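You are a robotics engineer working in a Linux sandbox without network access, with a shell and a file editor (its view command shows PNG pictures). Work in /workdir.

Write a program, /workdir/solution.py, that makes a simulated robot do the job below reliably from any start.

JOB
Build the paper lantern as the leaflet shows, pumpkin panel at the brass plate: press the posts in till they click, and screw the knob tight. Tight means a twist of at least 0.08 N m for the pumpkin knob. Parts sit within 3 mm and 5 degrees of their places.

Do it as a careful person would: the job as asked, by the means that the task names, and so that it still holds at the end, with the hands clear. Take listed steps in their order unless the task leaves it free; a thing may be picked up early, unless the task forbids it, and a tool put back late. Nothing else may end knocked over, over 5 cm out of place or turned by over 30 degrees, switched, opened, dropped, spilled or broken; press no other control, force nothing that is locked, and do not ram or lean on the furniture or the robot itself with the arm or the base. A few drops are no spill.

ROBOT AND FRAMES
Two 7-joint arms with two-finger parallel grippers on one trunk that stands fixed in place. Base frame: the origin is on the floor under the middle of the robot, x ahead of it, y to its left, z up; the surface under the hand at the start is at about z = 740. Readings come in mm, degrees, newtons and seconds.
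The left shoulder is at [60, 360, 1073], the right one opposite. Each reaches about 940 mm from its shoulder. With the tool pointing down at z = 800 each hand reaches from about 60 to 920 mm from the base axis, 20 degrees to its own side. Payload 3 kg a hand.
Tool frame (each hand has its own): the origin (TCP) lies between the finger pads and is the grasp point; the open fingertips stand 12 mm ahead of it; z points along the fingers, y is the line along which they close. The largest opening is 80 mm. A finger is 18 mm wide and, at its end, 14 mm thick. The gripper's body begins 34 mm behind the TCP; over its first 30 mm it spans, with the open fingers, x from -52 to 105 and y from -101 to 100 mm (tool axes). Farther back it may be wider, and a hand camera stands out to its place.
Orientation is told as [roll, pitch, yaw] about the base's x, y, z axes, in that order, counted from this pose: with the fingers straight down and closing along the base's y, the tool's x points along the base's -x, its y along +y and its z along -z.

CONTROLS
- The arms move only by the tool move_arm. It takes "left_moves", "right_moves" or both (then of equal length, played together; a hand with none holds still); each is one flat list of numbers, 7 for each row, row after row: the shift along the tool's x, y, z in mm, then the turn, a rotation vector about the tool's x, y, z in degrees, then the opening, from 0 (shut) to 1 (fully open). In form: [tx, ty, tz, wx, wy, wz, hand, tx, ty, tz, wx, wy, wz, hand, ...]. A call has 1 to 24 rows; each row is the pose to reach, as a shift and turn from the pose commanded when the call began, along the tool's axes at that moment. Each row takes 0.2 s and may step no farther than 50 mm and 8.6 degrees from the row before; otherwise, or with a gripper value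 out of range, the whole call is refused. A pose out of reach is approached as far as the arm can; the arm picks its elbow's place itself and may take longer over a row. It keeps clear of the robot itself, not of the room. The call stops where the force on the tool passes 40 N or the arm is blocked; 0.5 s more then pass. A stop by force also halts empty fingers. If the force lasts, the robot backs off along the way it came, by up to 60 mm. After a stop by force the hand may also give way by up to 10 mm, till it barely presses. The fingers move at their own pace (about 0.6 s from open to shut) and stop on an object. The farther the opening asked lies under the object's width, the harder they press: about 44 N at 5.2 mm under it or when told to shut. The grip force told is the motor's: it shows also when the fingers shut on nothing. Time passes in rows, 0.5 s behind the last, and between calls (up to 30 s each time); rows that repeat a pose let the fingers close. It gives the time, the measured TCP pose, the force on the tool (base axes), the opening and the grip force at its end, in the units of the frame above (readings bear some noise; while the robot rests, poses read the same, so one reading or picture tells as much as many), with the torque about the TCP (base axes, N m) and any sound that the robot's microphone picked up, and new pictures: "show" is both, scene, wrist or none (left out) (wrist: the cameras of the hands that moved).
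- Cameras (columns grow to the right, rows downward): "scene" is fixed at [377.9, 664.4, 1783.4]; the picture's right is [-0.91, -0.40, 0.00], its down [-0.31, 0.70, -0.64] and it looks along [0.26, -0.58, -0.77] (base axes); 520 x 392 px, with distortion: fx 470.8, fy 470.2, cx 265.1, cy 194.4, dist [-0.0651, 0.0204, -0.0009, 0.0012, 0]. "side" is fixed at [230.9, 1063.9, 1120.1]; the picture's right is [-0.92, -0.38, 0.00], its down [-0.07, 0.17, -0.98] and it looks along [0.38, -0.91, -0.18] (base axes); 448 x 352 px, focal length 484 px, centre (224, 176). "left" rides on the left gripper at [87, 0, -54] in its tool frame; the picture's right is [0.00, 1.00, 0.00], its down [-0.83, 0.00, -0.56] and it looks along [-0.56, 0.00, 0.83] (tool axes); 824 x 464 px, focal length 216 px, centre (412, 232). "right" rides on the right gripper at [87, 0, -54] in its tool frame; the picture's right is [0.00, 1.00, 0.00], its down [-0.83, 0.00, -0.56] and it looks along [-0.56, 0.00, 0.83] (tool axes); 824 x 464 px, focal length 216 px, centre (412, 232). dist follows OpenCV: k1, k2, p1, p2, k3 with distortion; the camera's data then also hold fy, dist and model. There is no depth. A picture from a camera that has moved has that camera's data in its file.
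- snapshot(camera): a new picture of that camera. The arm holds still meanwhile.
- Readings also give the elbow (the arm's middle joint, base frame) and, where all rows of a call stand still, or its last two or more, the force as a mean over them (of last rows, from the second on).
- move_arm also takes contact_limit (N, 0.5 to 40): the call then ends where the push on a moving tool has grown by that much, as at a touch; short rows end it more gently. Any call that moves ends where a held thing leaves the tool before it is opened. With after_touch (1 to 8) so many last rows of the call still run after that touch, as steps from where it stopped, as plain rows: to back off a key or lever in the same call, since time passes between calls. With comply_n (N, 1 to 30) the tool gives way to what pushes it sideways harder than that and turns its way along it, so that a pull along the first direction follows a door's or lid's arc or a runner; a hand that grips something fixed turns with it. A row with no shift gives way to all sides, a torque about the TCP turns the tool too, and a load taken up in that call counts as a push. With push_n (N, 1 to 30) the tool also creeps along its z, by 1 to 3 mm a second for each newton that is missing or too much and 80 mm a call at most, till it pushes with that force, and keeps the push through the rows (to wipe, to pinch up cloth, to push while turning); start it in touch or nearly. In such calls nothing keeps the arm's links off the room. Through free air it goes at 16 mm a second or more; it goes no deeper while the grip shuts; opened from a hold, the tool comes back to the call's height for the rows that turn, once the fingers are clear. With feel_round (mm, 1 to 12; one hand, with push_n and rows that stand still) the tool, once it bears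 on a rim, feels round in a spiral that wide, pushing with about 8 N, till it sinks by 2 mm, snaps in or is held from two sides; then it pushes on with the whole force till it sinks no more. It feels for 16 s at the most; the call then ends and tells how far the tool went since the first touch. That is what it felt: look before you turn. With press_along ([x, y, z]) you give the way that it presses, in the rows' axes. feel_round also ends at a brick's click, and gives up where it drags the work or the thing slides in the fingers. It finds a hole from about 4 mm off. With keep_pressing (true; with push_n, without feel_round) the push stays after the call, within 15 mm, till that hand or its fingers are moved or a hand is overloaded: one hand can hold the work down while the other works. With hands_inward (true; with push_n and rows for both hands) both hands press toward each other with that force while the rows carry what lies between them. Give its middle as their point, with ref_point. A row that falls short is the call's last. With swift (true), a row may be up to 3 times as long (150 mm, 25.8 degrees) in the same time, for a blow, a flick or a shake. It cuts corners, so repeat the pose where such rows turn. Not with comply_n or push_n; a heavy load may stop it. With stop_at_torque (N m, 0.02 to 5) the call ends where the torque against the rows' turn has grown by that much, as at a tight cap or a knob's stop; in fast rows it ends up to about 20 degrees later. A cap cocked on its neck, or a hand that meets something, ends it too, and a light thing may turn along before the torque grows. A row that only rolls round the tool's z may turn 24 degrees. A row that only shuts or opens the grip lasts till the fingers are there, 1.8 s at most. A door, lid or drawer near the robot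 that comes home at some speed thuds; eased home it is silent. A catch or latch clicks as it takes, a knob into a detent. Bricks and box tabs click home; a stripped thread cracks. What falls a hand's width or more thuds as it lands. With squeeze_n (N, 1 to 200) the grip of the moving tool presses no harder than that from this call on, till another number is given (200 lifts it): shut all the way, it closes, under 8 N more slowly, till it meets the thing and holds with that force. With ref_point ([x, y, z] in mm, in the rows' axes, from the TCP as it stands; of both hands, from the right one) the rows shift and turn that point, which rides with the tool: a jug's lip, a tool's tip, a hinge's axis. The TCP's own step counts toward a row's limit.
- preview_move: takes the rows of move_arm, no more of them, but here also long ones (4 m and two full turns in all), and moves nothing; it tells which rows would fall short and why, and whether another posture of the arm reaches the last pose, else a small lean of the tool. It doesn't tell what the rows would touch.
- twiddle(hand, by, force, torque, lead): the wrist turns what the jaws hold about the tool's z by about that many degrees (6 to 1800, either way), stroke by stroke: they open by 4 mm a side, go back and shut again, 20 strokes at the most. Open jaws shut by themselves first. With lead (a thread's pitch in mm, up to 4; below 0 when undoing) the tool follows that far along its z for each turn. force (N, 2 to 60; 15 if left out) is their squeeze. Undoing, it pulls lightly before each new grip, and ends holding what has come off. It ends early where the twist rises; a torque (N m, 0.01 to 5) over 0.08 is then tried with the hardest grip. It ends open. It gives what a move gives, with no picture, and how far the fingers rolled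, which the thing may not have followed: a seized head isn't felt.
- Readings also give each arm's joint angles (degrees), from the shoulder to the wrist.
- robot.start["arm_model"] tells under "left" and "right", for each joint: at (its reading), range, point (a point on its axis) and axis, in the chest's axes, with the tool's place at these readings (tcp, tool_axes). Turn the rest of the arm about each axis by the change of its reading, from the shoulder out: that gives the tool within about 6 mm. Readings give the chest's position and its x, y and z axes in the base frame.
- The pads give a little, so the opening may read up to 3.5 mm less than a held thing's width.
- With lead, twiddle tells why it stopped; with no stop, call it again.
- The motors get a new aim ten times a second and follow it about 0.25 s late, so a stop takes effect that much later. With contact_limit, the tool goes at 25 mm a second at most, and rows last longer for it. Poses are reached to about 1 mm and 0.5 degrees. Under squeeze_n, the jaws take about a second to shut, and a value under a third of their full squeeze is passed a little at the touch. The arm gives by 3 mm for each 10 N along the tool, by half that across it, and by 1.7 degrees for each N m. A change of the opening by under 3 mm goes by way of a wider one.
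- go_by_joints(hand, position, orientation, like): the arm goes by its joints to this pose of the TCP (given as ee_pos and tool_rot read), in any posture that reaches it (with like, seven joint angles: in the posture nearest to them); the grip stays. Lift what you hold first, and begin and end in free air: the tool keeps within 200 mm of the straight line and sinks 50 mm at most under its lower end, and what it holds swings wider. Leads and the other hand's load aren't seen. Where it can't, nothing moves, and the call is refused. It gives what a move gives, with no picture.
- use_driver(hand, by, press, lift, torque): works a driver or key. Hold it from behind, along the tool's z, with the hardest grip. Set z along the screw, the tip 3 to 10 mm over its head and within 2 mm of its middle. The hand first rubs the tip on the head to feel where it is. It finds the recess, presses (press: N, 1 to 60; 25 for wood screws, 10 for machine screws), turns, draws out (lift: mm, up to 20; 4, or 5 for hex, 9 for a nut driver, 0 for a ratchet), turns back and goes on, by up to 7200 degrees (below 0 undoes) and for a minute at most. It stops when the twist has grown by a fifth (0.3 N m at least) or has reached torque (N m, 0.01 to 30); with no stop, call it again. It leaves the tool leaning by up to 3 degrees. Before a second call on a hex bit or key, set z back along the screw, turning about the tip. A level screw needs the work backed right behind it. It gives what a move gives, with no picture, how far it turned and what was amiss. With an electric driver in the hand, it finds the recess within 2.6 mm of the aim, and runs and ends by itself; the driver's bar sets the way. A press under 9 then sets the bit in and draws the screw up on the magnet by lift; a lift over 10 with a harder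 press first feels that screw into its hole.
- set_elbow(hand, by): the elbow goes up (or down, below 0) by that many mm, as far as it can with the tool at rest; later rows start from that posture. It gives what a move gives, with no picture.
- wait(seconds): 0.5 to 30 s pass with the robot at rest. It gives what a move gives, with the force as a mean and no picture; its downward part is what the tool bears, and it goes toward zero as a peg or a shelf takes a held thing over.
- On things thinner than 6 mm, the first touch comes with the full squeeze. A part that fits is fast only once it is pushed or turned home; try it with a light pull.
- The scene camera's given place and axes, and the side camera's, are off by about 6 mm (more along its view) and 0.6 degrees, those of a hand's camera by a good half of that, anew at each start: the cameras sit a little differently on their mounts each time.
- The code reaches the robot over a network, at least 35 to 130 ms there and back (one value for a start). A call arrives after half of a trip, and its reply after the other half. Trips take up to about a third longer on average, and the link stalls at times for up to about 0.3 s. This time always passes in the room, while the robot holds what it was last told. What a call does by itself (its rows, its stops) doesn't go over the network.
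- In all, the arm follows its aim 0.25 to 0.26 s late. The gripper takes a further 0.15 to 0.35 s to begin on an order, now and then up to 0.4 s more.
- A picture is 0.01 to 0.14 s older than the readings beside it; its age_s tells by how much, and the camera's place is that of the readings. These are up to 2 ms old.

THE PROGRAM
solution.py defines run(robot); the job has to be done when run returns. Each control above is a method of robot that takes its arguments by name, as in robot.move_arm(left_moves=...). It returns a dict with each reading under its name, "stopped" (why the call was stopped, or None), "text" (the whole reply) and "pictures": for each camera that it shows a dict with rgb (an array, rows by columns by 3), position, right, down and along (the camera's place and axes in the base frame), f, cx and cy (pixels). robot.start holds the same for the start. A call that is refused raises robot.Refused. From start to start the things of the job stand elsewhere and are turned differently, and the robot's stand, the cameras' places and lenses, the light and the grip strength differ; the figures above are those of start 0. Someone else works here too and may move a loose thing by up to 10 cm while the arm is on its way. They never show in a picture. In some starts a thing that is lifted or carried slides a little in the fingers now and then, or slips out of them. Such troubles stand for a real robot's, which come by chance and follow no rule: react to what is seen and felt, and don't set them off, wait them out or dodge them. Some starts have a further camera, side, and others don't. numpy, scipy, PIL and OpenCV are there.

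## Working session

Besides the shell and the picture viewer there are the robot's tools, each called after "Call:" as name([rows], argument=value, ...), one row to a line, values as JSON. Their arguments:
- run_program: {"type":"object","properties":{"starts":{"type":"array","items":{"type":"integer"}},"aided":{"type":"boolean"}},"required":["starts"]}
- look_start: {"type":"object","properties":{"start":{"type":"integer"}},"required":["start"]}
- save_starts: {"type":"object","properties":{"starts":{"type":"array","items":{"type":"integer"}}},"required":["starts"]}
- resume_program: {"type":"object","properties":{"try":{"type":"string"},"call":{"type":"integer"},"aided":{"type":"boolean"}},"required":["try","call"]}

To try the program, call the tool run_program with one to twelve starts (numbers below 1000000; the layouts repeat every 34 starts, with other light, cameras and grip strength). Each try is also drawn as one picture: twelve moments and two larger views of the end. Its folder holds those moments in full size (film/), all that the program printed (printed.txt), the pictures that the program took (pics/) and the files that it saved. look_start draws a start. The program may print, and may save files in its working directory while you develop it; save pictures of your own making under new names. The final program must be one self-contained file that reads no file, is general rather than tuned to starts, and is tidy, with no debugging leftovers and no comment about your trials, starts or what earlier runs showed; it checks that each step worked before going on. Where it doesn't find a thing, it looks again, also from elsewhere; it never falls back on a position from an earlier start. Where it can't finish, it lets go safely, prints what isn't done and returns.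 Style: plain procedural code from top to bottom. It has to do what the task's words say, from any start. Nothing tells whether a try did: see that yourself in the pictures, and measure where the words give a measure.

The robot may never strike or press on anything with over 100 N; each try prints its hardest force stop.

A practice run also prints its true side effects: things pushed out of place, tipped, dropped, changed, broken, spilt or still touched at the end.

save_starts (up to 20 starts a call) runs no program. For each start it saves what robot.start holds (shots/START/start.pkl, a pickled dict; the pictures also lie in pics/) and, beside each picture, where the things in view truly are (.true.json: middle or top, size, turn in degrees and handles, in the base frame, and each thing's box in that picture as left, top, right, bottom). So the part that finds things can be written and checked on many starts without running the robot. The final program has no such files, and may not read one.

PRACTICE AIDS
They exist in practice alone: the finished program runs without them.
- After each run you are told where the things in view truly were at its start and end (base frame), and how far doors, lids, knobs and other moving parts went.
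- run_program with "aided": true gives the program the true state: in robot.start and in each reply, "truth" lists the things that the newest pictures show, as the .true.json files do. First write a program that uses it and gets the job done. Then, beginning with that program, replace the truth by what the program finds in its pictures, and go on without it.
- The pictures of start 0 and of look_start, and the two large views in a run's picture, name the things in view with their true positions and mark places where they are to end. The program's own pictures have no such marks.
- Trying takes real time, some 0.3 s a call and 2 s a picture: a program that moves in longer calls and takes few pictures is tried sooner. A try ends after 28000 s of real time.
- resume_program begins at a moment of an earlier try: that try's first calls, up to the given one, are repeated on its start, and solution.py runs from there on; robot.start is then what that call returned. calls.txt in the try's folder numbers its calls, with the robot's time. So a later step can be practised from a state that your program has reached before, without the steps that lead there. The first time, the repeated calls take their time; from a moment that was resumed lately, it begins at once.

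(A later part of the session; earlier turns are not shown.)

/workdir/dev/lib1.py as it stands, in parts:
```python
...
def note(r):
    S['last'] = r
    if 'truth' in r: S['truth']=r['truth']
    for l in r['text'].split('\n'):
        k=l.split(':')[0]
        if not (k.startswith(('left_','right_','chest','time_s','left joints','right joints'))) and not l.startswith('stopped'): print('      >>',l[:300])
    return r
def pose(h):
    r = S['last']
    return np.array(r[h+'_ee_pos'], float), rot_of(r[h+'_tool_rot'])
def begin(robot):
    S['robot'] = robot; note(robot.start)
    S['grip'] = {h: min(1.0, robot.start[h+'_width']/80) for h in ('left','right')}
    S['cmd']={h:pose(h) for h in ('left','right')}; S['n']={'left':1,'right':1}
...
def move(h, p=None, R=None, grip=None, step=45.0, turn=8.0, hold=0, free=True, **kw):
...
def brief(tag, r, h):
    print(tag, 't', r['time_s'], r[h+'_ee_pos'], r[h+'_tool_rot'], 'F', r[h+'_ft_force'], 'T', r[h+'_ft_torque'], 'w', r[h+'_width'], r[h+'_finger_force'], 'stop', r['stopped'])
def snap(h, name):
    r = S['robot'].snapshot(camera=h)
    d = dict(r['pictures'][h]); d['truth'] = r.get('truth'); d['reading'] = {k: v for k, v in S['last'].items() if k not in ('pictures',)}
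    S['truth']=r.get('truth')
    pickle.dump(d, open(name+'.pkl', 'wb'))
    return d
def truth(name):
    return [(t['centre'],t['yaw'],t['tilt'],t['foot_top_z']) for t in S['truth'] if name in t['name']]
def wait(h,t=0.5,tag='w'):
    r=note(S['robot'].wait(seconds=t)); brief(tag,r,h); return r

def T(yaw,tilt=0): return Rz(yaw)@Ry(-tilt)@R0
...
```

```bash
cd /workdir; cat dev/e4.py; cat dev/e5.py; cat dev/e6.py; cat dev/m3.py; cat tab.py; cat dev/v.py
```

```text
def T(yaw,tilt=0): return Rz(yaw)@Ry(-tilt)@R0
def footpose(h):
    c,yaw,_,_=truth('foot')[0]; return np.array([c[0],c[1],762.]),yaw+90
def run(robot):
    begin(robot)
    h='right'
    move(h,[760,-20,900],T(0,12))
    r=move(h,[790,-5,810],T(0,12),grip=60/80)
    r=move(h,[790,-5,770],step=3,contact_limit=3); brief('touch',r,h)
    p=pose(h)[0]
    r=move(h,p+[0,0,1],grip=0,hold=5,squeeze_n=30)
    r=move(h,p+[-95,20,1],step=8,free=False); brief('drag',r,h)
    r=move(h,grip=60/80,hold=3); brief('open',r,h)
    r=move(h,[680,-5,900],T(0)); snap(h,'foot'); print(truth('foot'))
    move(h,[600,-300,1000],T(0))
    F,fy=footpose(h)
    h='left'
    move(h,[600,240,1000],T(0),grip=0.5)
    for k,(y,(a,b)) in enumerate(zip((149,211,273,335),((1,-1),(1,1),(-1,-1),(-1,1)))):
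        move(h,[690,y,920],T(0,8))
        r=move(h,[690,y,851],step=10)
        r=move(h,grip=0,hold=4,squeeze_n=60); brief('grip',r,h); snap(h,f'pg{k}')
        r=move(h,[690,y,880],step=5)
        hole=F+Rz(fy)@[47*a,47*b,0]
        move(h,[690,y,1000])
        move(h,hole+[0,0,238],T(fy,8))
        move(h,hole+[0,0,110],step=20); snap(h,f'over{k}')
        r=move(h,hole+[0,0,85],step=2,contact_limit=12); brief('down',r,h); print(truth('post'))
        r=move(h,grip=0.5,hold=3); brief('open',r,h)
        move(h,hole+[0,0,170]); snap(h,f'after{k}'); print(truth('foot'))
    move(h,[600,300,1000],T(0))
    h='right'; F,fy=footpose(h)
    move(h,[578,15,1000],T(0),grip=55/80); move(h,[578,15,860]); snap(h,'tea0')
    r=move(h,[578,15,760],step=10); brief('at',r,h)
    r=move(h,grip=0,hold=5,squeeze_n=30); brief('grip',r,h); snap(h,'tea1')
    move(h,[578,15,930]); move(h,F+[0,0,168],T(fy)); snap(h,'tea2'); print(truth('tea'))
    r=move(h,F+[0,0,10],step=5,contact_limit=4); brief('down',r,h); snap(h,'tea3'); snap('scene','tea3s');snap('side','tea3t'); print(truth('tea'))
    r=move(h,grip=48/80,hold=3); brief('open',r,h)
    r=move(h,F+[0,0,170],step=10); snap(h,'tea4'); print(truth('tea'),truth('foot'))
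    move(h,[600,-300,1000],T(0))
    for name,h,y,yaw,turn,tilt,off in (('acorn','right',-175,90,-90,12,0),('leaf','left',295,-90,180,0,0),('bat','right',-305,-90,90,0,0),('pumpkin l','left',165,-90,0,25,28)):
        F,fy=footpose(h)
        R=T(yaw,tilt); o=Rz(yaw)@[-off,0,0]
        move(h,[760,y,950],R,grip=25/80)
        move(h,np.array([845,y,885])+o); snap(h,name[:4]+'0')
        r=move(h,np.array([845,y,843])+o,step=8); brief('at',r,h)
        r=move(h,grip=0,hold=5,squeeze_n=60); brief('grip',r,h); snap(h,name[:4]+'1')
        move(h,np.array([845,y,875])+o,step=8); print(truth(name))
        move(h,np.array([780,y,990])+o)
        if turn==180: move(h,[700,200,1000],T(0))
        s=F+Rz(fy+turn)@[-47,0,0]+Rz(fy+turn)@o
        r=move(h,s+[0,0,228],T(yaw+turn+fy,tilt)); brief('over',r,h)
        r=move(h,s+[0,0,212]); snap(h,name[:4]+'2'); print(truth(name))
        r=move(h,s+[0,0,93],step=5,contact_limit=4); brief('down',r,h); snap(h,name[:4]+'3');print(truth(name))
        r=move(h,grip=16/80,hold=3); brief('open',r,h)
        r=move(h,s+[0,0,170],step=15); snap(h,name[:4]+'4'); print(truth(name),truth('foot'))
        move(h,[600,300 if h=='left' else -300,1000],T(0))
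    h='right'; F,fy=footpose(h)
    move(h,[734,-306,900],T(-30),grip=55/80); snap(h,'roof0')
    r=move(h,[734,-306,781],step=10); brief('at',r,h)
    r=move(h,grip=0,hold=5,squeeze_n=60); brief('grip',r,h); snap(h,'roof1')
    move(h,[734,-306,950]); move(h,F+[0,0,188],T(fy)); move(h,F+[0,0,160]); snap(h,'roof2'); print(truth('roof'))
    r=move(h,F+[0,0,130],step=2,contact_limit=6); brief('down',r,h); snap(h,'roof3'); print(truth('roof'))
    r=move(h,grip=55/80,hold=3); brief('open',r,h)
    r=move(h,F+[0,0,230],step=15); snap(h,'roof4'); print(truth('roof'),truth('foot'))
def run(robot):
    begin(robot)
    h='right'; snap(h,'s'); F,fy=footpose(h)
    move(h,[734,-306,950],T(-30),grip=55/80); move(h,[734,-306,860]); snap(h,'roof0')
    r=move(h,[734,-306,781],step=10); brief('at',r,h)
    r=move(h,grip=0,hold=5,squeeze_n=60); brief('grip',r,h); snap(h,'roof1')
    move(h,[734,-306,950]); move(h,F+[0,0,188],T(fy)); move(h,F+[0,0,160]); snap(h,'roof2'); print(truth('roof'))
    r=move(h,F+[0,0,130],step=2,contact_limit=6); brief('down',r,h); snap(h,'roof3'); print(truth('roof'))
    r=move(h,grip=55/80,hold=3); brief('open',r,h)
    r=move(h,F+[0,0,210],step=15); snap(h,'roof4'); print(truth('roof'),truth('foot'))
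    K=np.array([710,-111,761.])
    move(h,K+[0,0,210],T(90),grip=50/80); move(h,K+[0,0,60],step=20); snap(h,'knob0')
    r=move(h,K,step=10); brief('at',r,h)
    r=move(h,grip=0,hold=5,squeeze_n=30); brief('grip',r,h); snap(h,'knob1'); print(truth('knob'))
    c=np.array(truth('roof')[0][0]); c[2]=0
    move(h,K+[0,0,200],step=20); r=move(h,c+[0,0,960],T(90)); r=move(h,c+[0,0,945]); snap(h,'knob2'); brief('over',r,h); print(truth('knob'))
    r=move(h,c+[0,0,925],step=2,contact_limit=3); brief('down',r,h); snap(h,'knob3'); print(truth('knob'))
    for k in range(8):
        rows=[]
        for i in range(1,4): rows+=[0,0,0,0,0,i*7.0,0]
        r=note(robot.move_arm(right_moves=rows,push_n=4)); brief('turn',r,h); print(truth('knob'),truth('foot'))
    for k in range(8):
        r=note(robot.twiddle(hand=h,by=360,force=20,torque=0.12,lead=1.25)); brief('tw',r,h); snap(h,f'tw{k}'); print(truth('knob'),truth('foot'),truth('roof'))
        print({k:v for k,v in r.items() if not k.startswith(('left','right','chest','text','pictures','truth'))})
def run(robot):
    begin(robot)
    h='right'; snap(h,'s'); print(truth('knob'),truth('roof'))
    p,R=pose(h)
    r=move(h,R=T(20)); r=move(h,R=T(110))
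    r=move(h,grip=0,hold=6,squeeze_n=40); brief('grip',r,h)
    def turn(a,n,push,hold):
        rows=[]
        for i in list(range(1,n+1))+[n]*hold: rows+=[0,0,0,0,0,i*a/n,0]
        r=note(robot.move_arm(right_moves=rows,push_n=push,keep_pressing=True)); return r
    r=turn(0,1,12,12); brief('press',r,h)
    for k in range(50):
        r=turn(4,2,12,6); 
        t=[note(robot.wait(seconds=1.5))['right_ft_torque'][2] for i in range(3)]
        print(k,r['right_ee_pos'],r['right_tool_rot'][2],r['right_ft_force'][2],r['right_ft_torque'][2],t,'knob',truth('knob')[0][1],'roof',truth('roof')[0][1],'foot',truth('foot')[0][1],r['stopped'])
import sys; sys.path[:0]=['/workdir','/workdir/dev']
import fit0
from fit0 import *
from lib0 import rot_of
from mont import mont
from PIL import Image
np.set_printoptions(precision=2,suppress=True)
a=np.radians(34.25)
MA=np.array([[0,1,0],[-np.cos(a),0,-np.sin(a)],[-np.sin(a),0,np.cos(a)]])
def L(n,h):
    p=pickle.load(open(f'runs/{n}.pkl','rb')); r=p['reading']; R=rot_of(r[h+'_tool_rot'])
    p['position']=np.array(r[h+'_ee_pos'])+R@[87,0,-54]; A=MA@R.T; p['right'],p['down'],p['along']=A; return p
def place(E,x):
    R=Rot.from_euler('z',x['yaw'],degrees=True).as_matrix()
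    return np.c_[E[:,:3]@R.T+[x['cx'],x['cy'],0],E[:,3:]@R.T]
def foot(x):
    z,h=x['z'],x['h'];cx=cy=0
    E=[square(cx,cy,62,62,z,14,(1,)),square(cx,cy,62,62,z,14,(0,2))]
    for a in(-1,1):
        for b in(-1,1): E.append(square(cx+a*x['hp'],cy+b*x['hp'],h,h,z,4))
    E+= [circ(cx,cy,x['ro'],x['zr'],16,-90,90),circ(cx,cy,x['ri'],x['zr'],16,90,270)]
    return place(np.vstack(E),x)
C=['c%d'%i for i in range(6)]
if __name__=='__main__':
    CAL={}
    for h in ('right','left'):
        pics=[L(f'004_start0/cal_{h}{k}',h) for k in range(8)]
        x=pickle.load(open(f'/tmp/cal{h}.pkl','rb'))
        model=lambda x,i:(foot(x),np.array([x[k] for k in C]))
        x=fit(pics,model,x,C+['z','h','hp','ro','ri','zr','cx','cy','yaw'],rngs=(3,2,1.5,1.5))
        CAL[h]=np.array([x[k] for k in C])
    pickle.dump(CAL,open('dev/cal0.pkl','wb'))
    c=CAL['right']
    pics=[L('003_start0/'+n,'right') for n in ('roof0','roof1','knob0','foot1')]
    def roof(x):
        E=[square(0,0,62,62,x['z'],14),square(0,0,x['pb'],x['pb'],x['z'],10,(0,3)),square(0,0,x['b'],x['b'],x['zb'],6)]
        for a in(-1,1):
            for b in(-1,1): E.append(circ(a*x['hp'],b*x['hp'],x['hr'],x['z'],8))
        return place(np.vstack(E),x)
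    def tri(uvs,pics):
        M=np.zeros((3,3));b=np.zeros(3)
        for uv,p in zip(uvs,pics):
            o,d=ray(p,uv,c);d/=np.linalg.norm(d);Q=np.eye(3)-np.outer(d,d);M+=Q;b+=Q@o
        return np.linalg.solve(M,b)
    R=Rot.from_euler('z',-150+180,degrees=True).as_matrix()
    p=pics[1]
    for z in (750,752,754): print(z,(onplane(p,[[376.5,96],[532,194],[317,245],[438,293],[393,150],[489,205],[388.5,134],[503,201]],2,z,c)-[734,-306,0])@R.T)
    for z in (780,784,788): print(z,(onplane(p,[[406.5,221],[452.5,243],[383,258]],2,z,c)-[734,-306,0])@R.T)
    for z in (764,768,772): print(z,(onplane(p,[[407,207],[448,227]],2,z,c)-[734,-306,0])@R.T)
    c=CAL['left'];p=L('003_start0/post2','left')
    print('post',onplane(p,[[400,183.5],[419,183.5],[391,265.5],[425.5,265.5],[404.5,265],[412.5,265],[392,274],[402,274],[414,274]],0,681,c))
    print(onplane(p,[[408,293],[402,285],[414,285]],0,690,c), onplane(p,[[392,289],[425,289]],0,699,c))
    p=L('003_start0/panel1','left')
    print('panel',onplane(p,[[353.5,302],[470,302],[373,223],[448,223],[376,221.5],[382,231],[441,231]],0,843.5,c))
import pickle,json,glob,numpy as np
for i in range(34):
    s=pickle.load(open(f'shots/{i}/start.pkl','rb'))
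    T={}
    for f in glob.glob(f'shots/{i}/pics/*.true.json'):
        for t in json.load(open(f))['things']:
            T[(t['name'],tuple(t['centre']))]=t
    print('==',i,'L',s['left_ee_pos'],s['left_tool_rot'],'R',s['right_ee_pos'],s['right_tool_rot'],list(s['pictures']),s['chest position'], s['pictures']['scene']['position'])
    print('   '+' | '.join(f"{k[0].replace('lantern ','').replace(' panel','').replace('corner ','').replace('battery ','').replace('project ','')} {int(k[1][0])},{int(k[1][1])},{int(k[1][2])} y{int(t['yaw'])}" for k,t in sorted(T.items())))
import pickle,sys,numpy as np,cv2
sys.path.insert(0,'/workdir')
from mont import mont
from PIL import Image
# usage: v.py dir out cols scale [crop x0,y0,x1,y1] names...
d,out,cols,sc=sys.argv[1:5]; names=sys.argv[5:]
crop=None
if ',' in names[0]: crop=list(map(int,names.pop(0).split(',')))
ims=[]
for n in names:
    im=pickle.load(open(f'{d}/{n}.pkl','rb'))['rgb']
    if crop: im=im[crop[1]:crop[3],crop[0]:crop[2]]
    im=cv2.resize(im,None,fx=float(sc),fy=float(sc),interpolation=cv2.INTER_CUBIC)
    cv2.putText(im,n,(5,20),0,0.7,(255,0,0),2)
    ims.append(im)
Image.fromarray(mont(ims,int(cols))).save(out)
```

View /workdir/start0/pics/000_scene.png

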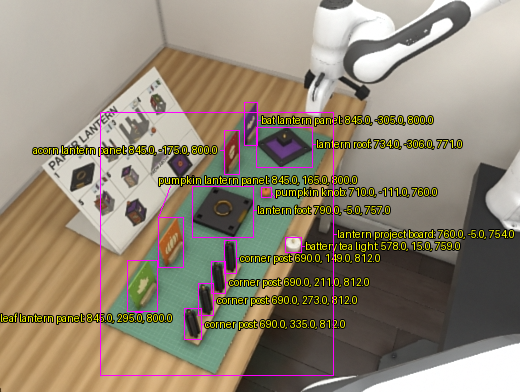

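```bash
cd /workdir; python3 tab.py; tail -60 runs/008_start0/printed.txt | cut -c1-260; tail -5 runs/008_start0/calls.txt; ls runs/008_start0
```

```text
== 0 L [369.4, 644.1, 1048.0] [0.0, 0.0, 0.0] R [617.0, -266.1, 987.9] [0.0, 0.0, 0.0] ['scene', 'right', 'left', 'side'] [0.1, -0.1, 1073.0] [ 377.9  664.4 1783.4]
   acorn 845,-175,800 y-90 | bat 845,-305,800 y-90 | tea light 578,15,759 y50 | post 690,149,812 y-90 | post 690,211,812 y-90 | post 690,273,812 y-90 | post 690,335,812 y-90 | foot 790,-5,757 y-90 | board 760,-5,754 y-90 | roof 734,-306,771 y150 | leaf 845,295,800 y-90 | pumpkin knob 710,-111,760 y-132 | pumpkin 845,165,800 y-90
== 1 L [555.2, 246.6, 1000.9] [0.0, 0.0, 0.0] R [538.5, -251.8, 1068.1] [0.0, 0.0, 0.0] ['scene', 'right', 'left', 'side'] [-0.1, 0.1, 1073.0] [1056.6 -458.5 1622.7]
   acorn 795,-125,800 y-90 | bat 795,-255,800 y-90 | tea light 638,-48,764 y-21 | post 640,199,812 y-90 | post 640,261,812 y-90 | post 640,323,812 y-90 | post 640,385,812 y-90 | foot 740,45,757 y-90 | board 710,45,754 y-90 | roof 645,-333,771 y-8 | leaf 795,345,800 y-90 | pumpkin knob 664,-152,760 y140 | pumpkin 795,215,800 y-90
== 2 L [646.9, 168.5, 988.1] [0.0, 0.0, 0.0] R [617.1, -327.9, 1015.5] [0.0, 0.0, 0.0] ['scene', 'right', 'left', 'side'] [0.0, 0.1, 1073.0] [ -77.3   -3.6 1515.3]
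   acorn 795,-175,800 y-90 | bat 795,-305,800 y-90 | tea light 691,-411,763 y38 | post 640,149,812 y-90 | post 640,211,812 y-90 | post 640,273,812 y-90 | post 640,335,812 y-90 | foot 740,-5,757 y-90 | board 710,-5,754 y-90 | roof 645,-295,771 y-90 | leaf 795,295,800 y-90 | pumpkin knob 668,-192,760 y120 | pumpkin 795,165,800 y-90
== 3 L [660.5, 162.5, 1084.8] [0.0, 0.0, 0.0] R [565.3, -402.0, 1046.2] [0.0, 0.0, 0.0] ['scene', 'right', 'left', 'side'] [-0.0, -0.0, 1073.1] [ 245.7  561.  1388.9]
   acorn 795,-275,800 y-90 | bat 795,-405,800 y-90 | tea light 572,-99,764 y91 | post 640,49,812 y-90 | post 640,111,812 y-90 | post 640,173,812 y-90 | post 640,235,812 y-90 | foot 740,-105,757 y-90 | board 710,-105,754 y-90 | roof 686,-497,771 y155 | leaf 795,195,800 y-90 | pumpkin knob 674,-293,760 y-80 | pumpkin 795,65,800 y-90
== 4 L [524.2, 216.4, 1024.2] [0.0, 0.0, 0.0] R [480.2, -261.8, 1009.8] [0.0, 0.0, 0.0] ['scene', 'right', 'left', 'side'] [0.0, 0.1, 1073.2] [1135.7 -521.4 1539.3]
   acorn 795,-175,800 y-90 | bat 795,-305,800 y-90 | tea light 852,-327,764 y-69 | post 640,149,812 y-90 | post 640,211,812 y-90 | post 640,273,812 y-90 | post 640,335,812 y-90 | foot 740,-5,757 y-90 | board 710,-5,754 y-90 | roof 683,-347,771 y-127 | leaf 795,295,800 y-90 | pumpkin knob 743,-168,760 y70 | pumpkin 795,165,800 y-90
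== 5 L [401.2, 605.0, 997.9] [0.0, 0.0, 0.0] R [494.7, -315.6, 989.9] [0.0, 0.0, 0.0] ['scene', 'right', 'left', 'side'] [-0.1, 0.0, 1072.9] [ 278.7  778.5 1604.4]
   acorn 845,-225,800 y-90 | bat 845,-355,800 y-90 | tea light 589,-216,759 y-116 | post 690,99,812 y-90 | post 690,161,812 y-90 | post 690,223,812 y-90 | post 690,285,812 y-90 | roof 728,-450,771 y-74 | leaf 845,245,800 y-90 | pumpkin knob 805,-263,760 y45 | pumpkin 845,115,800 y-90
== 6 L [652.7, 136.1, 1074.1] [0.0, 0.0, 0.0] R [565.2, -412.5, 1075.6] [0.0, 0.0, 0.0] ['scene', 'right', 'left', 'side'] [0.0, 0.0, 1073.0] [1124.6 -585.9 1536.5]
   acorn 795,-275,800 y-90 | bat 795,-405,800 y-90 | tea light 634,-142,764 y179 | post 640,49,812 y-90 | post 640,111,812 y-90 | post 640,173,812 y-90 | post 640,235,812 y-90 | foot 740,-105,757 y-90 | leaflet 994,-4,873 y-91 | board 710,-105,754 y-90 | roof 699,-424,771 y-171 | leaf 795,195,800 y-90 | pumpkin knob 743,-202,760 y99 | pumpkin 795,65,800 y-90
== 7 L [604.7, 191.1, 1059.0] [0.0, 0.0, 0.0] R [588.1, -350.6, 1065.5] [0.0, 0.0, 0.0] ['scene', 'right', 'left', 'side'] [-0.0, -0.0, 1073.0] [ 985.3  528.3 1547.4]
   acorn 795,-175,800 y-90 | bat 795,-305,800 y-90 | tea light 585,-113,764 y-45 | post 640,149,812 y-90 | post 640,211,812 y-90 | post 640,273,812 y-90 | post 640,335,812 y-90 | foot 740,-5,757 y-90 | board 710,-5,754 y-90 | roof 673,-375,771 y28 | leaf 795,295,800 y-90 | pumpkin knob 733,-153,760 y165 | pumpkin 795,165,800 y-90
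== 8 L [594.0, 187.6, 1033.1] [0.0, 0.0, 0.0] R [471.1, -225.1, 1055.8] [0.0, 0.0, -0.1] ['scene', 'right', 'left', 'side'] [-0.1, -0.1, 1073.1] [ 971.4  634.6 1447.9]
   acorn 845,-175,800 y-90 | bat 845,-305,800 y-90 | tea light 681,-32,764 y-56 | post 690,149,812 y-90 | post 690,211,812 y-90 | post 690,273,812 y-90 | post 690,335,812 y-90 | foot 790,-5,757 y-90 | board 760,-5,754 y-90 | roof 663,-211,771 y-81 | leaf 845,295,800 y-90 | pumpkin knob 812,-210,760 y77 | pumpkin 845,165,800 y-90
== 9 L [618.3, 184.3, 1052.3] [0.0, 0.0, 0.0] R [512.6, -314.0, 1093.2] [0.0, 0.0, 0.0] ['scene', 'right', 'left', 'side'] [-0.2, -0.0, 1072.8] [ 900.8  579.1 1354.5]
   acorn 795,-275,800 y-90 | bat 795,-405,800 y-90 | tea light 585,-139,764 y82 | post 640,49,812 y-90 | post 640,111,812 y-90 | post 640,173,812 y-90 | post 640,235,812 y-90 | foot 740,-105,757 y-90 | board 710,-105,754 y-90 | roof 604,-459,771 y102 | leaf 795,195,800 y-90 | pumpkin knob 691,-297,760 y10 | pumpkin 795,65,800 y-90
== 10 L [560.8, 187.3, 1045.4] [0.0, 0.0, 0.0] R [557.8, -309.6, 1046.0] [0.0, 0.0, 0.0] ['scene', 'right', 'left', 'side'] [-0.0, -0.1, 1073.0] [ 923.5  593.6 1548.7]
   acorn 795,-175,800 y-90 | bat 795,-305,800 y-90 | tea light 743,-138,764 y-21 | post 640,149,812 y-90 | post 640,211,812 y-90 | post 640,273,812 y-90 | post 640,335,812 y-90 | foot 740,-5,757 y-90 | board 710,-5,754 y-90 | roof 694,-365,771 y-165 | leaf 795,295,800 y-90 | pumpkin knob 666,-137,760 y135 | pumpkin 795,165,800 y-90
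== 11 L [606.0, 241.8, 1092.3] [0.0, 0.0, -0.1] R [588.2, -332.5, 1013.3] [0.0, 0.0, 0.0] ['scene', 'right', 'left', 'side'] [0.0, 0.1, 1073.0] [  27.9 1199.2 1940.6]
   acorn 795,-125,800 y-90 | bat 795,-255,800 y-90 | tea light 767,-347,764 y67 | post 640,199,812 y-90 | post 640,261,812 y-90 | post 640,323,812 y-90 | post 640,385,812 y-90 | foot 740,45,757 y-90 | board 710,45,754 y-90 | roof 697,-217,771 y95 | leaf 795,345,800 y-90 | pumpkin knob 682,-88,760 y-77 | pumpkin 795,215,800 y-90
== 12 L [624.7, 156.1, 1050.5] [0.0, 0.0, 0.0] R [637.4, -278.4, 1063.2] [0.0, 0.0, 0.0] ['scene', 'right', 'left', 'side'] [0.0, -0.0, 1073.2] [1062.3  458.6 1468.4]
   acorn 845,-225,800 y-90 | bat 845,-355,800 y-90 | tea light 570,-115,759 y160 | post 690,99,812 y-90 | post 690,161,812 y-90 | post 690,223,812 y-90 | post 690,285,812 y-90 | foot 790,-55,757 y-90 | board 760,-55,754 y-90 | roof 731,-324,771 y-94 | leaf 845,245,800 y-90 | pumpkin knob 713,-160,760 y-40 | pumpkin 845,115,800 y-90
== 13 L [587.8, 160.3, 1036.6] [0.0, 0.0, 0.0] R [500.3, -261.1, 990.8] [0.0, 0.0, 0.0] ['scene', 'right', 'left', 'side'] [0.2, -0.1, 1073.1] [ 868.7  400.3 1620.5]
   acorn 845,-275,800 y-90 | bat 845,-405,800 y-90 | tea light 585,-62,759 y-127 | post 690,49,812 y-90 | post 690,111,812 y-90 | post 690,173,812 y-90 | post 690,235,812 y-90 | foot 790,-105,757 y-90 | board 760,-105,754 y-90 | roof 627,-411,771 y93 | leaf 845,195,800 y-90 | pumpkin knob 711,-246,760 y-13 | pumpkin 845,65,800 y-90
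== 14 L [512.2, 215.3, 1042.6] [0.0, 0.0, 0.0] R [558.1, -259.3, 1012.4] [0.0, 0.0, -0.1] ['scene', 'right', 'left', 'side'] [0.0, 0.1, 1073.2] [ 777.4  544.9 1613. ]
   acorn 795,-175,800 y-90 | bat 795,-305,800 y-90 | tea light 854,-129,764 y18 | post 640,149,812 y-90 | post 640,211,812 y-90 | post 640,273,812 y-90 | post 640,335,812 y-90 | foot 740,-5,757 y-90 | board 710,-5,754 y-90 | roof 589,-219,771 y-88 | leaf 795,295,800 y-90 | pumpkin knob 757,-231,760 y76 | pumpkin 795,165,800 y-90
== 15 L [406.1, 597.7, 1009.5] [0.0, 0.0, 0.0] R [561.6, -407.3, 1058.7] [0.0, 0.0, 0.0] ['scene', 'right', 'left', 'side'] [-0.1, -0.0, 1073.1] [ 300.9  729.7 1639.6]
   acorn 795,-225,800 y-90 | bat 795,-355,800 y-90 | tea light 550,-363,762 y-170 | post 640,99,812 y-90 | post 640,161,812 y-90 | post 640,223,812 y-90 | post 640,285,812 y-90 | roof 691,-348,771 y97 | leaf 795,245,800 y-90 | pumpkin knob 697,-177,760 y104 | pumpkin 795,115,800 y-90
== 16 L [551.4, 295.8, 1073.5] [0.0, 0.0, -0.1] R [485.8, -194.7, 1022.8] [0.0, 0.0, 0.0] ['scene', 'right', 'left', 'side'] [-0.1, -0.0, 1073.0] [ 782.7  553.5 1555.6]
   acorn 845,-175,800 y-90 | bat 845,-305,800 y-90 | tea light 613,36,764 y60 | post 690,149,812 y-90 | post 690,211,812 y-90 | post 690,273,812 y-90 | post 690,335,812 y-90 | foot 790,-5,757 y-90 | board 760,-5,754 y-90 | roof 737,-309,771 y-153 | leaf 845,295,800 y-90 | pumpkin knob 764,-111,760 y-20 | pumpkin 845,165,800 y-90
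== 17 L [507.1, 142.8, 1057.5] [0.0, 0.0, 0.0] R [559.9, -328.0, 1058.3] [0.0, 0.0, 0.0] ['scene', 'right', 'left', 'side'] [0.1, 0.2, 1073.0] [1193.5 -545.7 1528.8]
   acorn 795,-225,800 y-90 | bat 795,-355,800 y-90 | tea light 643,-104,764 y-88 | post 640,99,812 y-90 | post 640,161,812 y-90 | post 640,223,812 y-90 | post 640,285,812 y-90 | foot 740,-55,757 y-90 | board 710,-55,754 y-90 | roof 622,-420,771 y-65 | leaf 795,245,800 y-90 | pumpkin knob 693,-186,760 y-105 | pumpkin 795,115,800 y-90
== 18 L [584.3, 123.3, 1076.4] [0.0, 0.0, 0.0] R [459.9, -306.6, 1039.5] [0.0, 0.0, 0.0] ['scene', 'right', 'left', 'side'] [0.1, 0.0, 1072.9] [1169.8 -556.9 1455.8]
   acorn 795,-275,800 y-90 | bat 795,-405,800 y-90 | tea light 577,-49,764 y152 | post 640,49,812 y-90 | post 640,111,812 y-90 | post 640,173,812 y-90 | post 640,235,812 y-90 | foot 740,-105,757 y-90 | board 710,-105,754 y-90 | roof 672,-415,771 y-38 | leaf 795,195,800 y-90 | pumpkin knob 696,-275,760 y-112 | pumpkin 795,65,800 y-90
== 19 L [632.5, 269.2, 1026.2] [0.0, 0.0, 0.0] R [611.5, -266.1, 1089.4] [0.0, 0.0, 0.0] ['scene', 'right', 'left', 'side'] [0.1, -0.1, 1072.8] [1137.4  229.5 1558.9]
   acorn 795,-175,800 y-90 | bat 795,-305,800 y-90 | tea light 539,150,759 y42 | post 640,149,812 y-90 | post 640,211,812 y-90 | post 640,273,812 y-90 | post 640,335,812 y-90 | foot 740,-5,757 y-90 | board 710,-5,754 y-90 | roof 653,-319,771 y26 | leaf 795,295,800 y-90 | pumpkin knob 756,-118,760 y164 | pumpkin 795,165,800 y-90
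== 20 L [632.6, 207.9, 1049.3] [0.0, 0.0, 0.0] R [448.9, -260.9, 1030.7] [0.0, 0.0, 0.0] ['scene', 'right', 'left', 'side'] [-0.0, 0.0, 1073.0] [ 261.4  593.  1485.6]
   acorn 795,-175,800 y-90 | bat 795,-305,800 y-90 | tea light 588,-189,764 y-179 | post 640,149,812 y-90 | post 640,211,812 y-90 | post 640,273,812 y-90 | post 640,335,812 y-90 | foot 740,-5,757 y-90 | board 710,-5,754 y-90 | roof 655,-370,771 y175 | leaf 795,295,800 y-90 | pumpkin knob 764,-260,760 y178 | pumpkin 795,165,800 y-90
== 21 L [575.1, 143.9, 1028.7] [0.0, 0.0, 0.0] R [598.7, -335.7, 1057.5] [0.0, 0.0, 0.0] ['scene', 'right', 'left', 'side'] [-0.1, -0.2, 1072.9] [1183.9 -439.5 1618.2]
   acorn 795,-225,800 y-90 | bat 795,-355,800 y-90 | tea light 641,-47,764 y-166 | post 640,99,812 y-90 | post 640,161,812 y-90 | post 640,223,812 y-90 | post 640,285,812 y-90 | foot 740,-55,757 y-90 | board 710,-55,754 y-90 | roof 621,-431,771 y7 | leaf 795,245,800 y-90 | pumpkin knob 691,-250,760 y162 | pumpkin 795,115,800 y-90
== 22 L [423.8, 569.6, 1044.8] [0.0, 0.0, 0.0] R [457.6, -357.6, 1023.8] [0.0, 0.0, 0.0] ['scene', 'right', 'left', 'side'] [0.2, 0.1, 1073.1] [ 257.6  545.5 1746.6]
   acorn 795,-275,800 y-90 | bat 795,-405,800 y-90 | tea light 858,-475,764 y-123 | post 640,49,812 y-90 | post 640,111,812 y-90 | post 640,173,812 y-90 | post 640,235,812 y-90 | roof 664,-426,771 y175 | leaf 795,195,800 y-90 | pumpkin knob 738,-292,760 y171 | pumpkin 795,65,800 y-90
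== 23 L [540.2, 192.5, 1015.9] [0.0, 0.0, 0.0] R [493.2, -310.5, 1026.2] [0.0, 0.0, 0.0] ['scene', 'right', 'left', 'side'] [-0.1, -0.1, 1072.9] [ 650.2  644.3 1548.1]
   acorn 795,-175,800 y-90 | bat 795,-305,800 y-90 | tea light 857,-277,764 y180 | post 640,149,812 y-90 | post 640,211,812 y-90 | post 640,273,812 y-90 | post 640,335,812 y-90 | foot 740,-5,757 y-90 | board 710,-5,754 y-90 | roof 686,-279,771 y165 | leaf 795,295,800 y-90 | pumpkin knob 665,-149,760 y17 | pumpkin 795,165,800 y-90
== 24 L [597.6, 179.8, 1083.5] [0.0, 0.0, 0.0] R [513.0, -221.9, 1077.2] [0.0, 0.0, 0.0] ['scene', 'right', 'left', 'side'] [0.3, 0.1, 1072.9] [1171.9 -366.6 1574.8]
   acorn 795,-175,800 y-90 | bat 795,-305,800 y-90 | tea light 733,-150,764 y86 | post 640,149,812 y-90 | post 640,211,812 y-90 | post 640,273,812 y-90 | post 640,335,812 y-90 | foot 740,-5,757 y-90 | board 710,-5,754 y-90 | roof 627,-334,771 y103 | leaf 795,295,800 y-90 | pumpkin knob 737,-258,760 y-133 | pumpkin 795,165,800 y-90
== 25 L [652.5, 202.8, 1032.3] [0.0, 0.0, 0.0] R [259.3, -594.4, 1060.1] [0.0, 0.0, 0.0] ['scene', 'right', 'left', 'side'] [0.0, 0.0, 1072.9] [1056.1  547.9 1513. ]
   acorn 845,-225,800 y-90 | bat 845,-355,800 y-90 | tea light 602,-168,763 y53 | post 690,99,812 y-90 | post 690,161,812 y-90 | post 690,223,812 y-90 | post 690,285,812 y-90 | foot 790,-55,757 y-90 | board 760,-55,754 y-90 | roof 694,-427,771 y-61 | leaf 845,245,800 y-90 | pumpkin knob 797,-258,760 y-46 | pumpkin 845,115,800 y-90
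== 26 L [391.8, 617.0, 1057.6] [0.0, 0.0, 0.0] R [555.8, -288.4, 1031.0] [0.0, 0.0, 0.0] ['scene', 'right', 'left', 'side'] [0.0, -0.1, 1073.0] [ 648.7 1307.1 1620. ]
   acorn 845,-225,800 y-90 | bat 845,-355,800 y-90 | tea light 625,-6,764 y62 | post 690,99,812 y-90 | post 690,161,812 y-90 | post 690,223,812 y-90 | post 690,285,812 y-90 | foot 790,-55,757 y-90 | board 760,-55,754 y-90 | roof 651,-407,771 y-167 | leaf 845,245,800 y-90 | pumpkin knob 778,-287,760 y138 | pumpkin 845,115,800 y-90
== 27 L [464.8, 719.1, 994.0] [0.1, -0.1, 0.0] R [539.7, -187.1, 1043.7] [0.0, 0.0, 0.0] ['scene', 'right', 'left', 'side'] [-0.0, 0.0, 1073.0] [ -77.3   -6.8 1515.6]
   acorn 845,-175,800 y-90 | bat 845,-305,800 y-90 | tea light 591,54,761 y13 | post 690,149,812 y-90 | post 690,211,812 y-90 | post 690,273,812 y-90 | post 690,335,812 y-90 | foot 790,-5,757 y-90 | board 760,-5,754 y-90 | roof 724,-365,771 y124 | leaf 845,295,800 y-90 | pumpkin knob 722,-242,760 y2 | pumpkin 845,165,800 y-90
== 28 L [366.4, 646.9, 1008.7] [0.0, 0.0, 0.0] R [546.3, -210.2, 1071.4] [0.0, 0.0, -0.1] ['scene', 'right', 'left', 'side'] [0.0, -0.0, 1072.9] [ 227.9 1118.  1817.5]
   acorn 845,-175,800 y-90 | bat 845,-305,800 y-90 | tea light 593,56,762 y-167 | post 690,149,812 y-90 | post 690,211,812 y-90 | post 690,273,812 y-90 | post 690,335,812 y-90 | foot 790,-5,757 y-90 | board 760,-5,754 y-90 | roof 699,-365,771 y81 | leaf 845,295,800 y-90 | pumpkin knob 745,-102,760 y-56 | pumpkin 845,165,800 y-90
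== 29 L [486.5, 190.2, 1068.4] [0.0, 0.0, 0.0] R [571.6, -386.9, 1069.0] [0.0, 0.0, 0.0] ['scene', 'right', 'left', 'side'] [-0.1, -0.0, 1073.0] [ 446.   683.  1343.9]
   acorn 795,-225,800 y-90 | bat 795,-355,800 y-90 | tea light 553,-193,763 y-15 | post 640,99,812 y-90 | post 640,161,812 y-90 | post 640,223,812 y-90 | post 640,285,812 y-90 | roof 619,-336,771 y-84 | leaf 795,245,800 y-90 | pumpkin knob 745,-221,760 y143 | pumpkin 795,115,800 y-90
== 30 L [509.5, 224.6, 1062.2] [0.0, 0.0, 0.0] R [488.3, -208.8, 1023.1] [0.0, 0.0, 0.0] ['scene', 'right', 'left', 'side'] [0.1, 0.0, 1073.0] [1099.9 -242.8 1624.7]
   acorn 795,-175,800 y-90 | bat 795,-305,800 y-90 | tea light 563,-39,764 y38 | post 640,149,812 y-90 | post 640,211,812 y-90 | post 640,273,812 y-90 | post 640,335,812 y-90 | foot 740,-5,757 y-90 | board 710,-5,754 y-90 | roof 633,-320,771 y16 | leaf 795,295,800 y-90 | pumpkin knob 667,-106,760 y142 | pumpkin 795,165,800 y-90
== 31 L [608.9, 207.4, 1045.2] [0.0, 0.0, 0.0] R [517.4, -299.9, 1069.0] [0.0, 0.0, 0.0] ['scene', 'right', 'left', 'side'] [-0.0, -0.0, 1073.0] [ 769.4  433.  1631.1]
   acorn 845,-275,800 y-90 | bat 845,-405,800 y-90 | tea light 736,-211,764 y14 | post 690,49,812 y-90 | post 690,111,812 y-90 | post 690,173,812 y-90 | post 690,235,812 y-90 | roof 685,-465,771 y69 | leaf 845,195,800 y-90 | pumpkin knob 809,-246,760 y162 | pumpkin 845,65,800 y-90
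== 32 L [602.3, 147.7, 1057.4] [0.0, 0.0, 0.0] R [596.4, -357.7, 998.5] [0.0, 0.0, 0.0] ['scene', 'right', 'left', 'side'] [-0.1, -0.0, 1072.8] [  70.3  808.1 1641.8]
   acorn 795,-175,800 y-90 | bat 795,-305,800 y-90 | tea light 581,-176,764 y61 | post 640,149,812 y-90 | post 640,211,812 y-90 | post 640,273,812 y-90 | post 640,335,812 y-90 | foot 740,-5,757 y-90 | board 710,-5,754 y-90 | roof 690,-371,771 y3 | leaf 795,295,800 y-90 | pumpkin knob 734,-202,760 y0 | pumpkin 795,165,800 y-90
== 33 L [416.9, 581.4, 1075.9] [0.0, 0.0, 0.0] R [447.0, -274.2, 1049.9] [0.0, 0.0, 0.0] ['scene', 'right', 'left', 'side'] [0.1, 0.0, 1073.1] [ 414.3  813.  1595.7]
   acorn 795,-275,800 y-90 | bat 795,-405,800 y-90 | tea light 689,-264,764 y179 | post 640,49,812 y-90 | post 640,111,812 y-90 | post 640,173,812 y-90 | post 640,235,812 y-90 | foot 740,-105,757 y-90 | board 710,-105,754 y-90 | roof 577,-325,771 y-176 | leaf 795,195,800 y-90 | pumpkin knob 739,-291,760 y-166 | pumpkin 795,65,800 y-90
      >> taken
[([694.0, 13.0, 929.0], 58.0, 0, [915.0, 943.0])] [([694.0, 13.0, 897.0], 179.0, 0, [872.0, 923.0])]
grip t 323.0 [694.1, 14.8, 930.4] [0.1, 0.0, 109.9] F [0.1, -0.2, 0.0] T [0.0, -0.01, 0.0] w 27.3 43.9 stop None
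press t 326.2 [694.5, 14.8, 930.3] [0.1, 0.0, 109.9] F [-3.4, -2.4, 11.2] T [-0.08, 0.15, -0.01] w 27.3 43.5 stop None
0 [694.4, 14.8, 930.2] 105.7 13.1 0.0 [-0.01, -0.01, 0.01] knob 54.0 roof 180.0 foot -90.0 None
1 [694.7, 14.8, 930.2] 101.7 12.5 0.04 [0.02, 0.0, -0.02] knob 50.0 roof 179.0 foot -90.0 None
2 [694.8, 15.2, 930.0] 98.0 11.9 0.0 [0.04, 0.01, -0.01] knob 47.0 roof 179.0 foot -90.0 None
3 [695.1, 15.4, 930.0] 93.8 11.7 0.03 [0.0, -0.03, -0.01] knob 43.0 roof 180.0 foot -90.0 None
4 [695.1, 15.5, 930.0] 89.8 12.6 0.01 [0.04, 0.0, -0.02] knob 39.0 roof 179.0 foot -90.0 None
5 [695.0, 15.3, 929.9] 85.9 11.4 0.0 [0.0, 0.01, -0.02] knob 35.0 roof 179.0 foot -90.0 None
6 [695.0, 15.4, 929.9] 81.8 12.6 0.03 [0.02, 0.03, -0.02] knob 31.0 roof 179.0 foot -90.0 None
7 [695.1, 15.5, 929.9] 78.0 12.7 -0.02 [0.02, 0.03, -0.03] knob 27.0 roof 180.0 foot -90.0 None
8 [695.1, 15.4, 929.9] 74.0 12.3 -0.02 [-0.02, -0.01, 0.0] knob 23.0 roof 180.0 foot -90.0 None
9 [695.1, 15.4, 929.9] 69.9 12.3 0.0 [-0.01, -0.02, -0.02] knob 19.0 roof 180.0 foot -90.0 None
10 [695.1, 15.4, 929.9] 65.8 11.7 0.0 [0.04, -0.04, 0.0] knob 15.0 roof 180.0 foot -90.0 None
11 [694.9, 15.4, 929.9] 62.0 10.9 0.02 [-0.01, -0.03, 0.02] knob 11.0 roof 180.0 foot -90.0 None
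12 [694.8, 15.3, 929.8] 58.0 10.9 -0.02 [0.01, -0.04, 0.01] knob 7.0 roof 180.0 foot -90.0 None
13 [695.1, 15.3, 929.8] 53.6 12.1 0.02 [0.01, 0.01, 0.0] knob 3.0 roof 180.0 foot -90.0 None
14 [695.1, 15.4, 929.8] 49.8 12.8 0.01 [0.03, 0.04, -0.01] knob -1.0 roof 180.0 foot -90.0 None
15 [695.0, 15.4, 929.8] 45.9 11.1 0.04 [0.03, -0.03, 0.0] knob -5.0 roof 180.0 foot -90.0 None
16 [695.2, 15.4, 929.8] 41.8 12.4 0.04 [-0.03, 0.01, 0.01] knob -9.0 roof 180.0 foot -90.0 None
17 [695.1, 15.3, 929.8] 37.8 11.7 0.02 [0.05, -0.02, -0.02] knob -13.0 roof 180.0 foot -90.0 None
18 [695.2, 15.4, 929.8] 33.9 11.7 0.0 [0.03, 0.0, -0.02] knob -17.0 roof 180.0 foot -90.0 None
19 [695.2, 15.3, 929.7] 29.7 13.0 0.01 [0.0, -0.03, -0.02] knob -21.0 roof 180.0 foot -90.0 None
20 [695.1, 15.2, 929.7] 25.8 13.2 0.0 [-0.04, 0.0, -0.04] knob -25.0 roof 180.0 foot -90.0 None
21 [695.2, 15.2, 929.7] 21.8 11.7 0.01 [0.02, 0.01, 0.01] knob -29.0 roof 180.0 foot -90.0 None
22 [695.2, 15.2, 929.7] 17.8 10.7 -0.03 [-0.01, 0.03, -0.02] knob -32.0 roof 180.0 foot -90.0 None
23 [695.3, 15.2, 929.7] 13.6 12.0 0.0 [-0.01, 0.02, 0.0] knob -37.0 roof 180.0 foot -90.0 None
24 [695.5, 15.0, 929.7] 9.9 12.6 -0.02 [0.01, 0.0, -0.03] knob -40.0 roof 180.0 foot -90.0 None
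25 [695.6, 15.0, 929.6] 5.8 12.2 0.02 [0.02, -0.02, 0.02] knob -44.0 roof 180.0 foot -90.0 None
26 [695.6, 14.9, 929.6] 2.0 12.0 0.0 [-0.03, -0.03, -0.04] knob -48.0 roof 180.0 foot -90.0 None
27 [695.6, 14.9, 929.6] -2.2 12.5 0.02 [-0.03, 0.0, 0.01] knob -51.0 roof 180.0 foot -90.0 None
28 [695.6, 14.8, 929.6] -6.1 12.5 0.0 [0.0, -0.01, 0.02] knob -55.0 roof 180.0 foot -90.0 None
29 [695.6, 14.9, 929.6] -10.1 11.3 0.03 [-0.03, -0.01, 0.01] knob -59.0 roof 180.0 foot -90.0 None
30 [695.5, 14.8, 929.6] -14.1 13.8 0.0 [0.0, 0.01, 0.0] knob -63.0 roof 180.0 foot -90.0 None
31 [695.6, 14.8, 929.5] -18.2 12.5 0.0 [-0.01, 0.0, 0.0] knob -67.0 roof 180.0 foot -90.0 None
32 [695.4, 14.7, 929.5] -22.0 11.8 0.02 [-0.03, 0.0, -0.04] knob -71.0 roof 180.0 foot -90.0 None
33 [695.6, 14.8, 929.5] -26.2 11.7 0.01 [0.03, -0.01, -0.02] knob -75.0 roof 180.0 foot -90.0 None
34 [695.6, 14.7, 929.5] -30.0 10.7 0.0 [-0.02, -0.02, -0.03] knob -78.0 roof 180.0 foot -90.0 None
35 [695.6, 14.7, 929.4] -34.2 11.4 -0.01 [-0.02, -0.04, -0.02] knob -82.0 roof 180.0 foot -90.0 None
36 [695.6, 14.7, 929.4] -38.1 12.3 0.02 [0.02, -0.02, -0.03] knob -86.0 roof 180.0 foot -90.0 None
37 [695.6, 14.8, 929.4] -42.2 12.5 0.01 [-0.02, -0.01, 0.0] knob -90.0 roof 180.0 foot -90.0 None
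38 [695.6, 14.8, 929.4] -46.0 12.0 -0.04 [-0.01, 0.0, -0.05] knob -94.0 roof 180.0 foot -90.0 None
39 [695.5, 14.7, 929.3] -50.1 10.1 0.01 [0.01, -0.02, -0.04] knob -98.0 roof 180.0 foot -90.0 None
40 [695.5, 14.8, 929.3] -54.2 12.4 -0.01 [0.0, -0.01, -0.06] knob -102.0 roof 180.0 foot -90.0 None
41 [695.5, 14.8, 929.3] -58.0 10.9 -0.01 [-0.01, 0.0, 0.02] knob -106.0 roof 180.0 foot -90.0 None
42 [695.6, 14.8, 929.3] -62.1 12.5 0.01 [0.01, -0.01, 0.0] knob -110.0 roof 180.0 foot -90.0 None
43 [695.4, 14.9, 929.3] -66.2 12.8 0.01 [0.04, -0.01, 0.0] knob -114.0 roof 180.0 foot -90.0 None
44 [695.4, 15.0, 929.3] -69.9 12.1 0.07 [0.02, 0.01, 0.0] knob -117.0 roof 179.0 foot -91.0 None
45 [695.6, 15.1, 929.3] -73.8 12.2 0.06 [0.02, 0.01, 0.04] knob -121.0 roof 179.0 foot -91.0 None
46 [695.4, 15.0, 929.2] -77.9 12.7 0.09 [0.08, 0.07, 0.03] knob -125.0 roof 179.0 foot -91.0 None
47 [695.4, 15.1, 929.2] -82.0 13.6 0.1 [0.07, 0.03, 0.02] knob -129.0 roof 179.0 foot -91.0 None
48 [695.4, 15.3, 929.2] -86.0 11.1 0.08 [0.06, 0.06, 0.06] knob -133.0 roof 179.0 foot -91.0 None
49 [695.3, 15.3, 929.2] -89.9 11.4 0.09 [0.08, 0.05, 0.06] knob -136.0 roof 179.0 foot -91.0 None
328 733.2 s wait
329 735.4 s move_arm
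330 737.4 s wait
331 739.5 s wait
332 741.5 s wait
calls.txt
film
film.png
pics
printed.txt
s.pkl
solution.py
```

```bash
cd /workdir; cat > dev/e7.py <<'EOF'
def run(robot):
    begin(robot)
    h='right'; snap(h,'s'); print(truth('knob'),truth('roof'))
    p,R=pose(h)
    r=move(h,p+[0,0,0.5]); brief('unload',r,h)
    r=move(h,grip=45/80,hold=4); brief('open',r,h)
    for i in range(3): wait(h,1.0)
    r=move(h,R=T(0)); r=move(h,R=T(90))
    r=move(h,grip=0,hold=6,squeeze_n=40); brief('grip',r,h)
    def turn(a,n,push,hold):
        rows=[]
        for i in list(range(1,n+1))+[n]*hold: rows+=[0,0,0,0,0,i*a/n,0]
        r=note(robot.move_arm(right_moves=rows,push_n=push,keep_pressing=True)); return r
    r=turn(0,1,20,12); brief('press',r,h)
    for k in range(42):
        r=turn(4,2,20,6); 
        t=[note(robot.wait(seconds=0.5))['right_ft_torque'][2] for i in range(4)]
        print(k,r['right_ee_pos'],r['right_tool_rot'][2],r['right_ft_force'][2],r['right_ft_torque'][2],t,round(np.mean(t),3),'knob',truth('knob')[0][1],'roof',truth('roof')[0][1],'foot',truth('foot')[0][1],r['stopped'])
EOF
cat dev/lib1.py dev/e7.py > solution.py
```

```text
(no output)
```

Call:
resume_program(try="runs/008_start0", call=332, aided=true)

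```text
start 0: the program ran to its end; ended at 1028 s after 220 calls; force stops 0; side effects: la knob is still touched; picture: runs/009_start0/film.png
truly, at the start (base frame, mm): battery tea light middle [578.0, 15.0, 759.0], turned 50.0 degrees; pumpkin lantern panel middle [845.0, 165.0, 800.0], turned -90.0 degrees; bat lantern panel middle [845.0, -305.0, 800.0], turned -90.0 degrees; leaf lantern panel middle [845.0, 295.0, 800.0], turned -90.0 degrees; acorn lantern panel middle [845.0, -175.0, 800.0], turned -90.0 degrees; lantern roof middle [734.0, -306.0, 771.0], turned 150.0 degrees; corner post middle [690.0, 335.0, 812.0], turned -90.0 degrees; corner post middle [690.0, 273.0, 812.0], turned -90.0 degrees; corner post middle [690.0, 211.0, 812.0], turned -90.0 degrees; corner post middle [690.0, 149.0, 812.0], turned -90.0 degrees; pumpkin knob middle [710.0, -111.0, 760.0], turned -132.0 degrees; lantern foot middle [790.0, -5.0, 757.0], turned -90.0 degrees; lantern project board middle [760.0, -5.0, 754.0], turned -90.0 degrees
truly, at the end (base frame, mm): battery tea light middle [654.0, 15.0, 781.0], turned 54.0 degrees; pumpkin lantern panel middle [843.0, 164.0, 800.0], turned -90.0 degrees; bat lantern panel middle [843.0, -306.0, 800.0], turned -90.0 degrees; leaf lantern panel middle [844.0, 294.0, 800.0], turned -90.0 degrees; acorn lantern panel middle [843.0, -176.0, 800.0], turned -90.0 degrees; lantern roof middle [652.0, 19.0, 898.0], turned -173.0 degrees; corner post middle [601.0, 57.0, 816.0], turned -83.0 degrees; corner post middle [613.0, -36.0, 817.0], turned -83.0 degrees; corner post middle [694.0, 70.0, 816.0], turned -83.0 degrees; corner post middle [706.0, -24.0, 817.0], turned -83.0 degrees; pumpkin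 knob middle [652.0, 20.0, 929.0], turned -128.0 degrees; lantern foot middle [654.0, 16.0, 758.0], turned -83.0 degrees; lantern project board middle [758.0, -6.0, 754.0], turned -90.0 degrees; lantern leaflet middle [1050.0, 6.0, 873.0], turned -95.0 degrees
rdest at 40 N
34 [696.5, 9.7, 901.1] -49.6 20.2 0.3 [0.24, 0.28, 0.26, 0.28] 0.265 knob -126.0 roof -170.0 foot -80.0 None
      >> stops so far: 1, the hardest at 40 N
      >> stops so far: 1, the hardest at 40 N
      >> stops so far: 1, the hardest at 40 N
      >> stops so far: 1, the hardest at 40 N
      >> stops so far: 1, the hardest at 40 N
35 [696.7, 10.1, 901.0] -53.7 19.7 0.33 [0.33, 0.29, 0.25, 0.3] 0.292 knob -126.0 roof -171.0 foot -81.0 None
      >> stops so far: 1, the hardest at 40 N
      >> stops so far: 1, the hardest at 40 N
      >> stops so far: 1, the hardest at 40 N
      >> stops so far: 1, the hardest at 40 N
      >> stops so far: 1, the hardest at 40 N
36 [696.7, 10.1, 901.2] -57.6 19.5 0.31 [0.3, 0.27, 0.29, 0.26] 0.28 knob -126.0 roof -171.0 foot -81.0 None
      >> stops so far: 1, the hardest at 40 N
      >> stops so far: 1, the hardest at 40 N
      >> stops so far: 1, the hardest at 40 N
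      >> stops so far: 1, the hardest at 40 N
      >> stops so far: 1, the hardest at 40 N
37 [696.3, 9.9, 901.0] -61.3 19.0 0.3 [0.34, 0.3, 0.27, 0.24] 0.288 knob -127.0 roof -172.0 foot -82.0 None
      >> stops so far: 1, the hardest at 40 N
      >> stops so far: 1, the hardest at 40 N
      >> stops so far: 1, the hardest at 40 N
      >> stops so far: 1, the hardest at 40 N
      >> stops so far: 1, the hardest at 40 N
38 [695.9, 9.5, 901.3] -65.5 20.5 0.31 [0.32, 0.29, 0.3, 0.3] 0.302 knob -127.0 roof -172.0 foot -82.0 None
      >> stops so far: 1, the hardest at 40 N
      >> stops so far: 1, the hardest at 40 N
      >> stops so far: 1, the hardest at 40 N
      >> stops so far: 1, the hardest at 40 N
      >> stops so far: 1, the hardest at 40 N
39 [695.9, 10.6, 901.7] -69.4 21.4 0.39 [0.38, 0.36, 0.32, 0.35] 0.353 knob -127.0 roof -172.0 foot -82.0 None
      >> stops so far: 1, the hardest at 40 N
      >> stops so far: 1, the hardest at 40 N
      >> stops so far: 1, the hardest at 40 N
      >> stops so far: 1, the hardest at 40 N
      >> stops so far: 1, the hardest at 40 N
40 [695.7, 10.4, 901.9] -73.5 20.6 0.32 [0.3, 0.32, 0.31, 0.33] 0.315 knob -128.0 roof -172.0 foot -82.0 None
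      >> stops so far: 1, the hardest at 40 N
      >> stops so far: 1, the hardest at 40 N
      >> stops so far: 1, the hardest at 40 N
      >> stops so far: 1, the hardest at 40 N
      >> stops so far: 1, the hardest at 40 N
41 [695.6, 10.1, 902.0] -77.1 19.3 0.41 [0.35, 0.36, 0.33, 0.33] 0.342 knob -128.0 roof -173.0 foot -83.0 None
```

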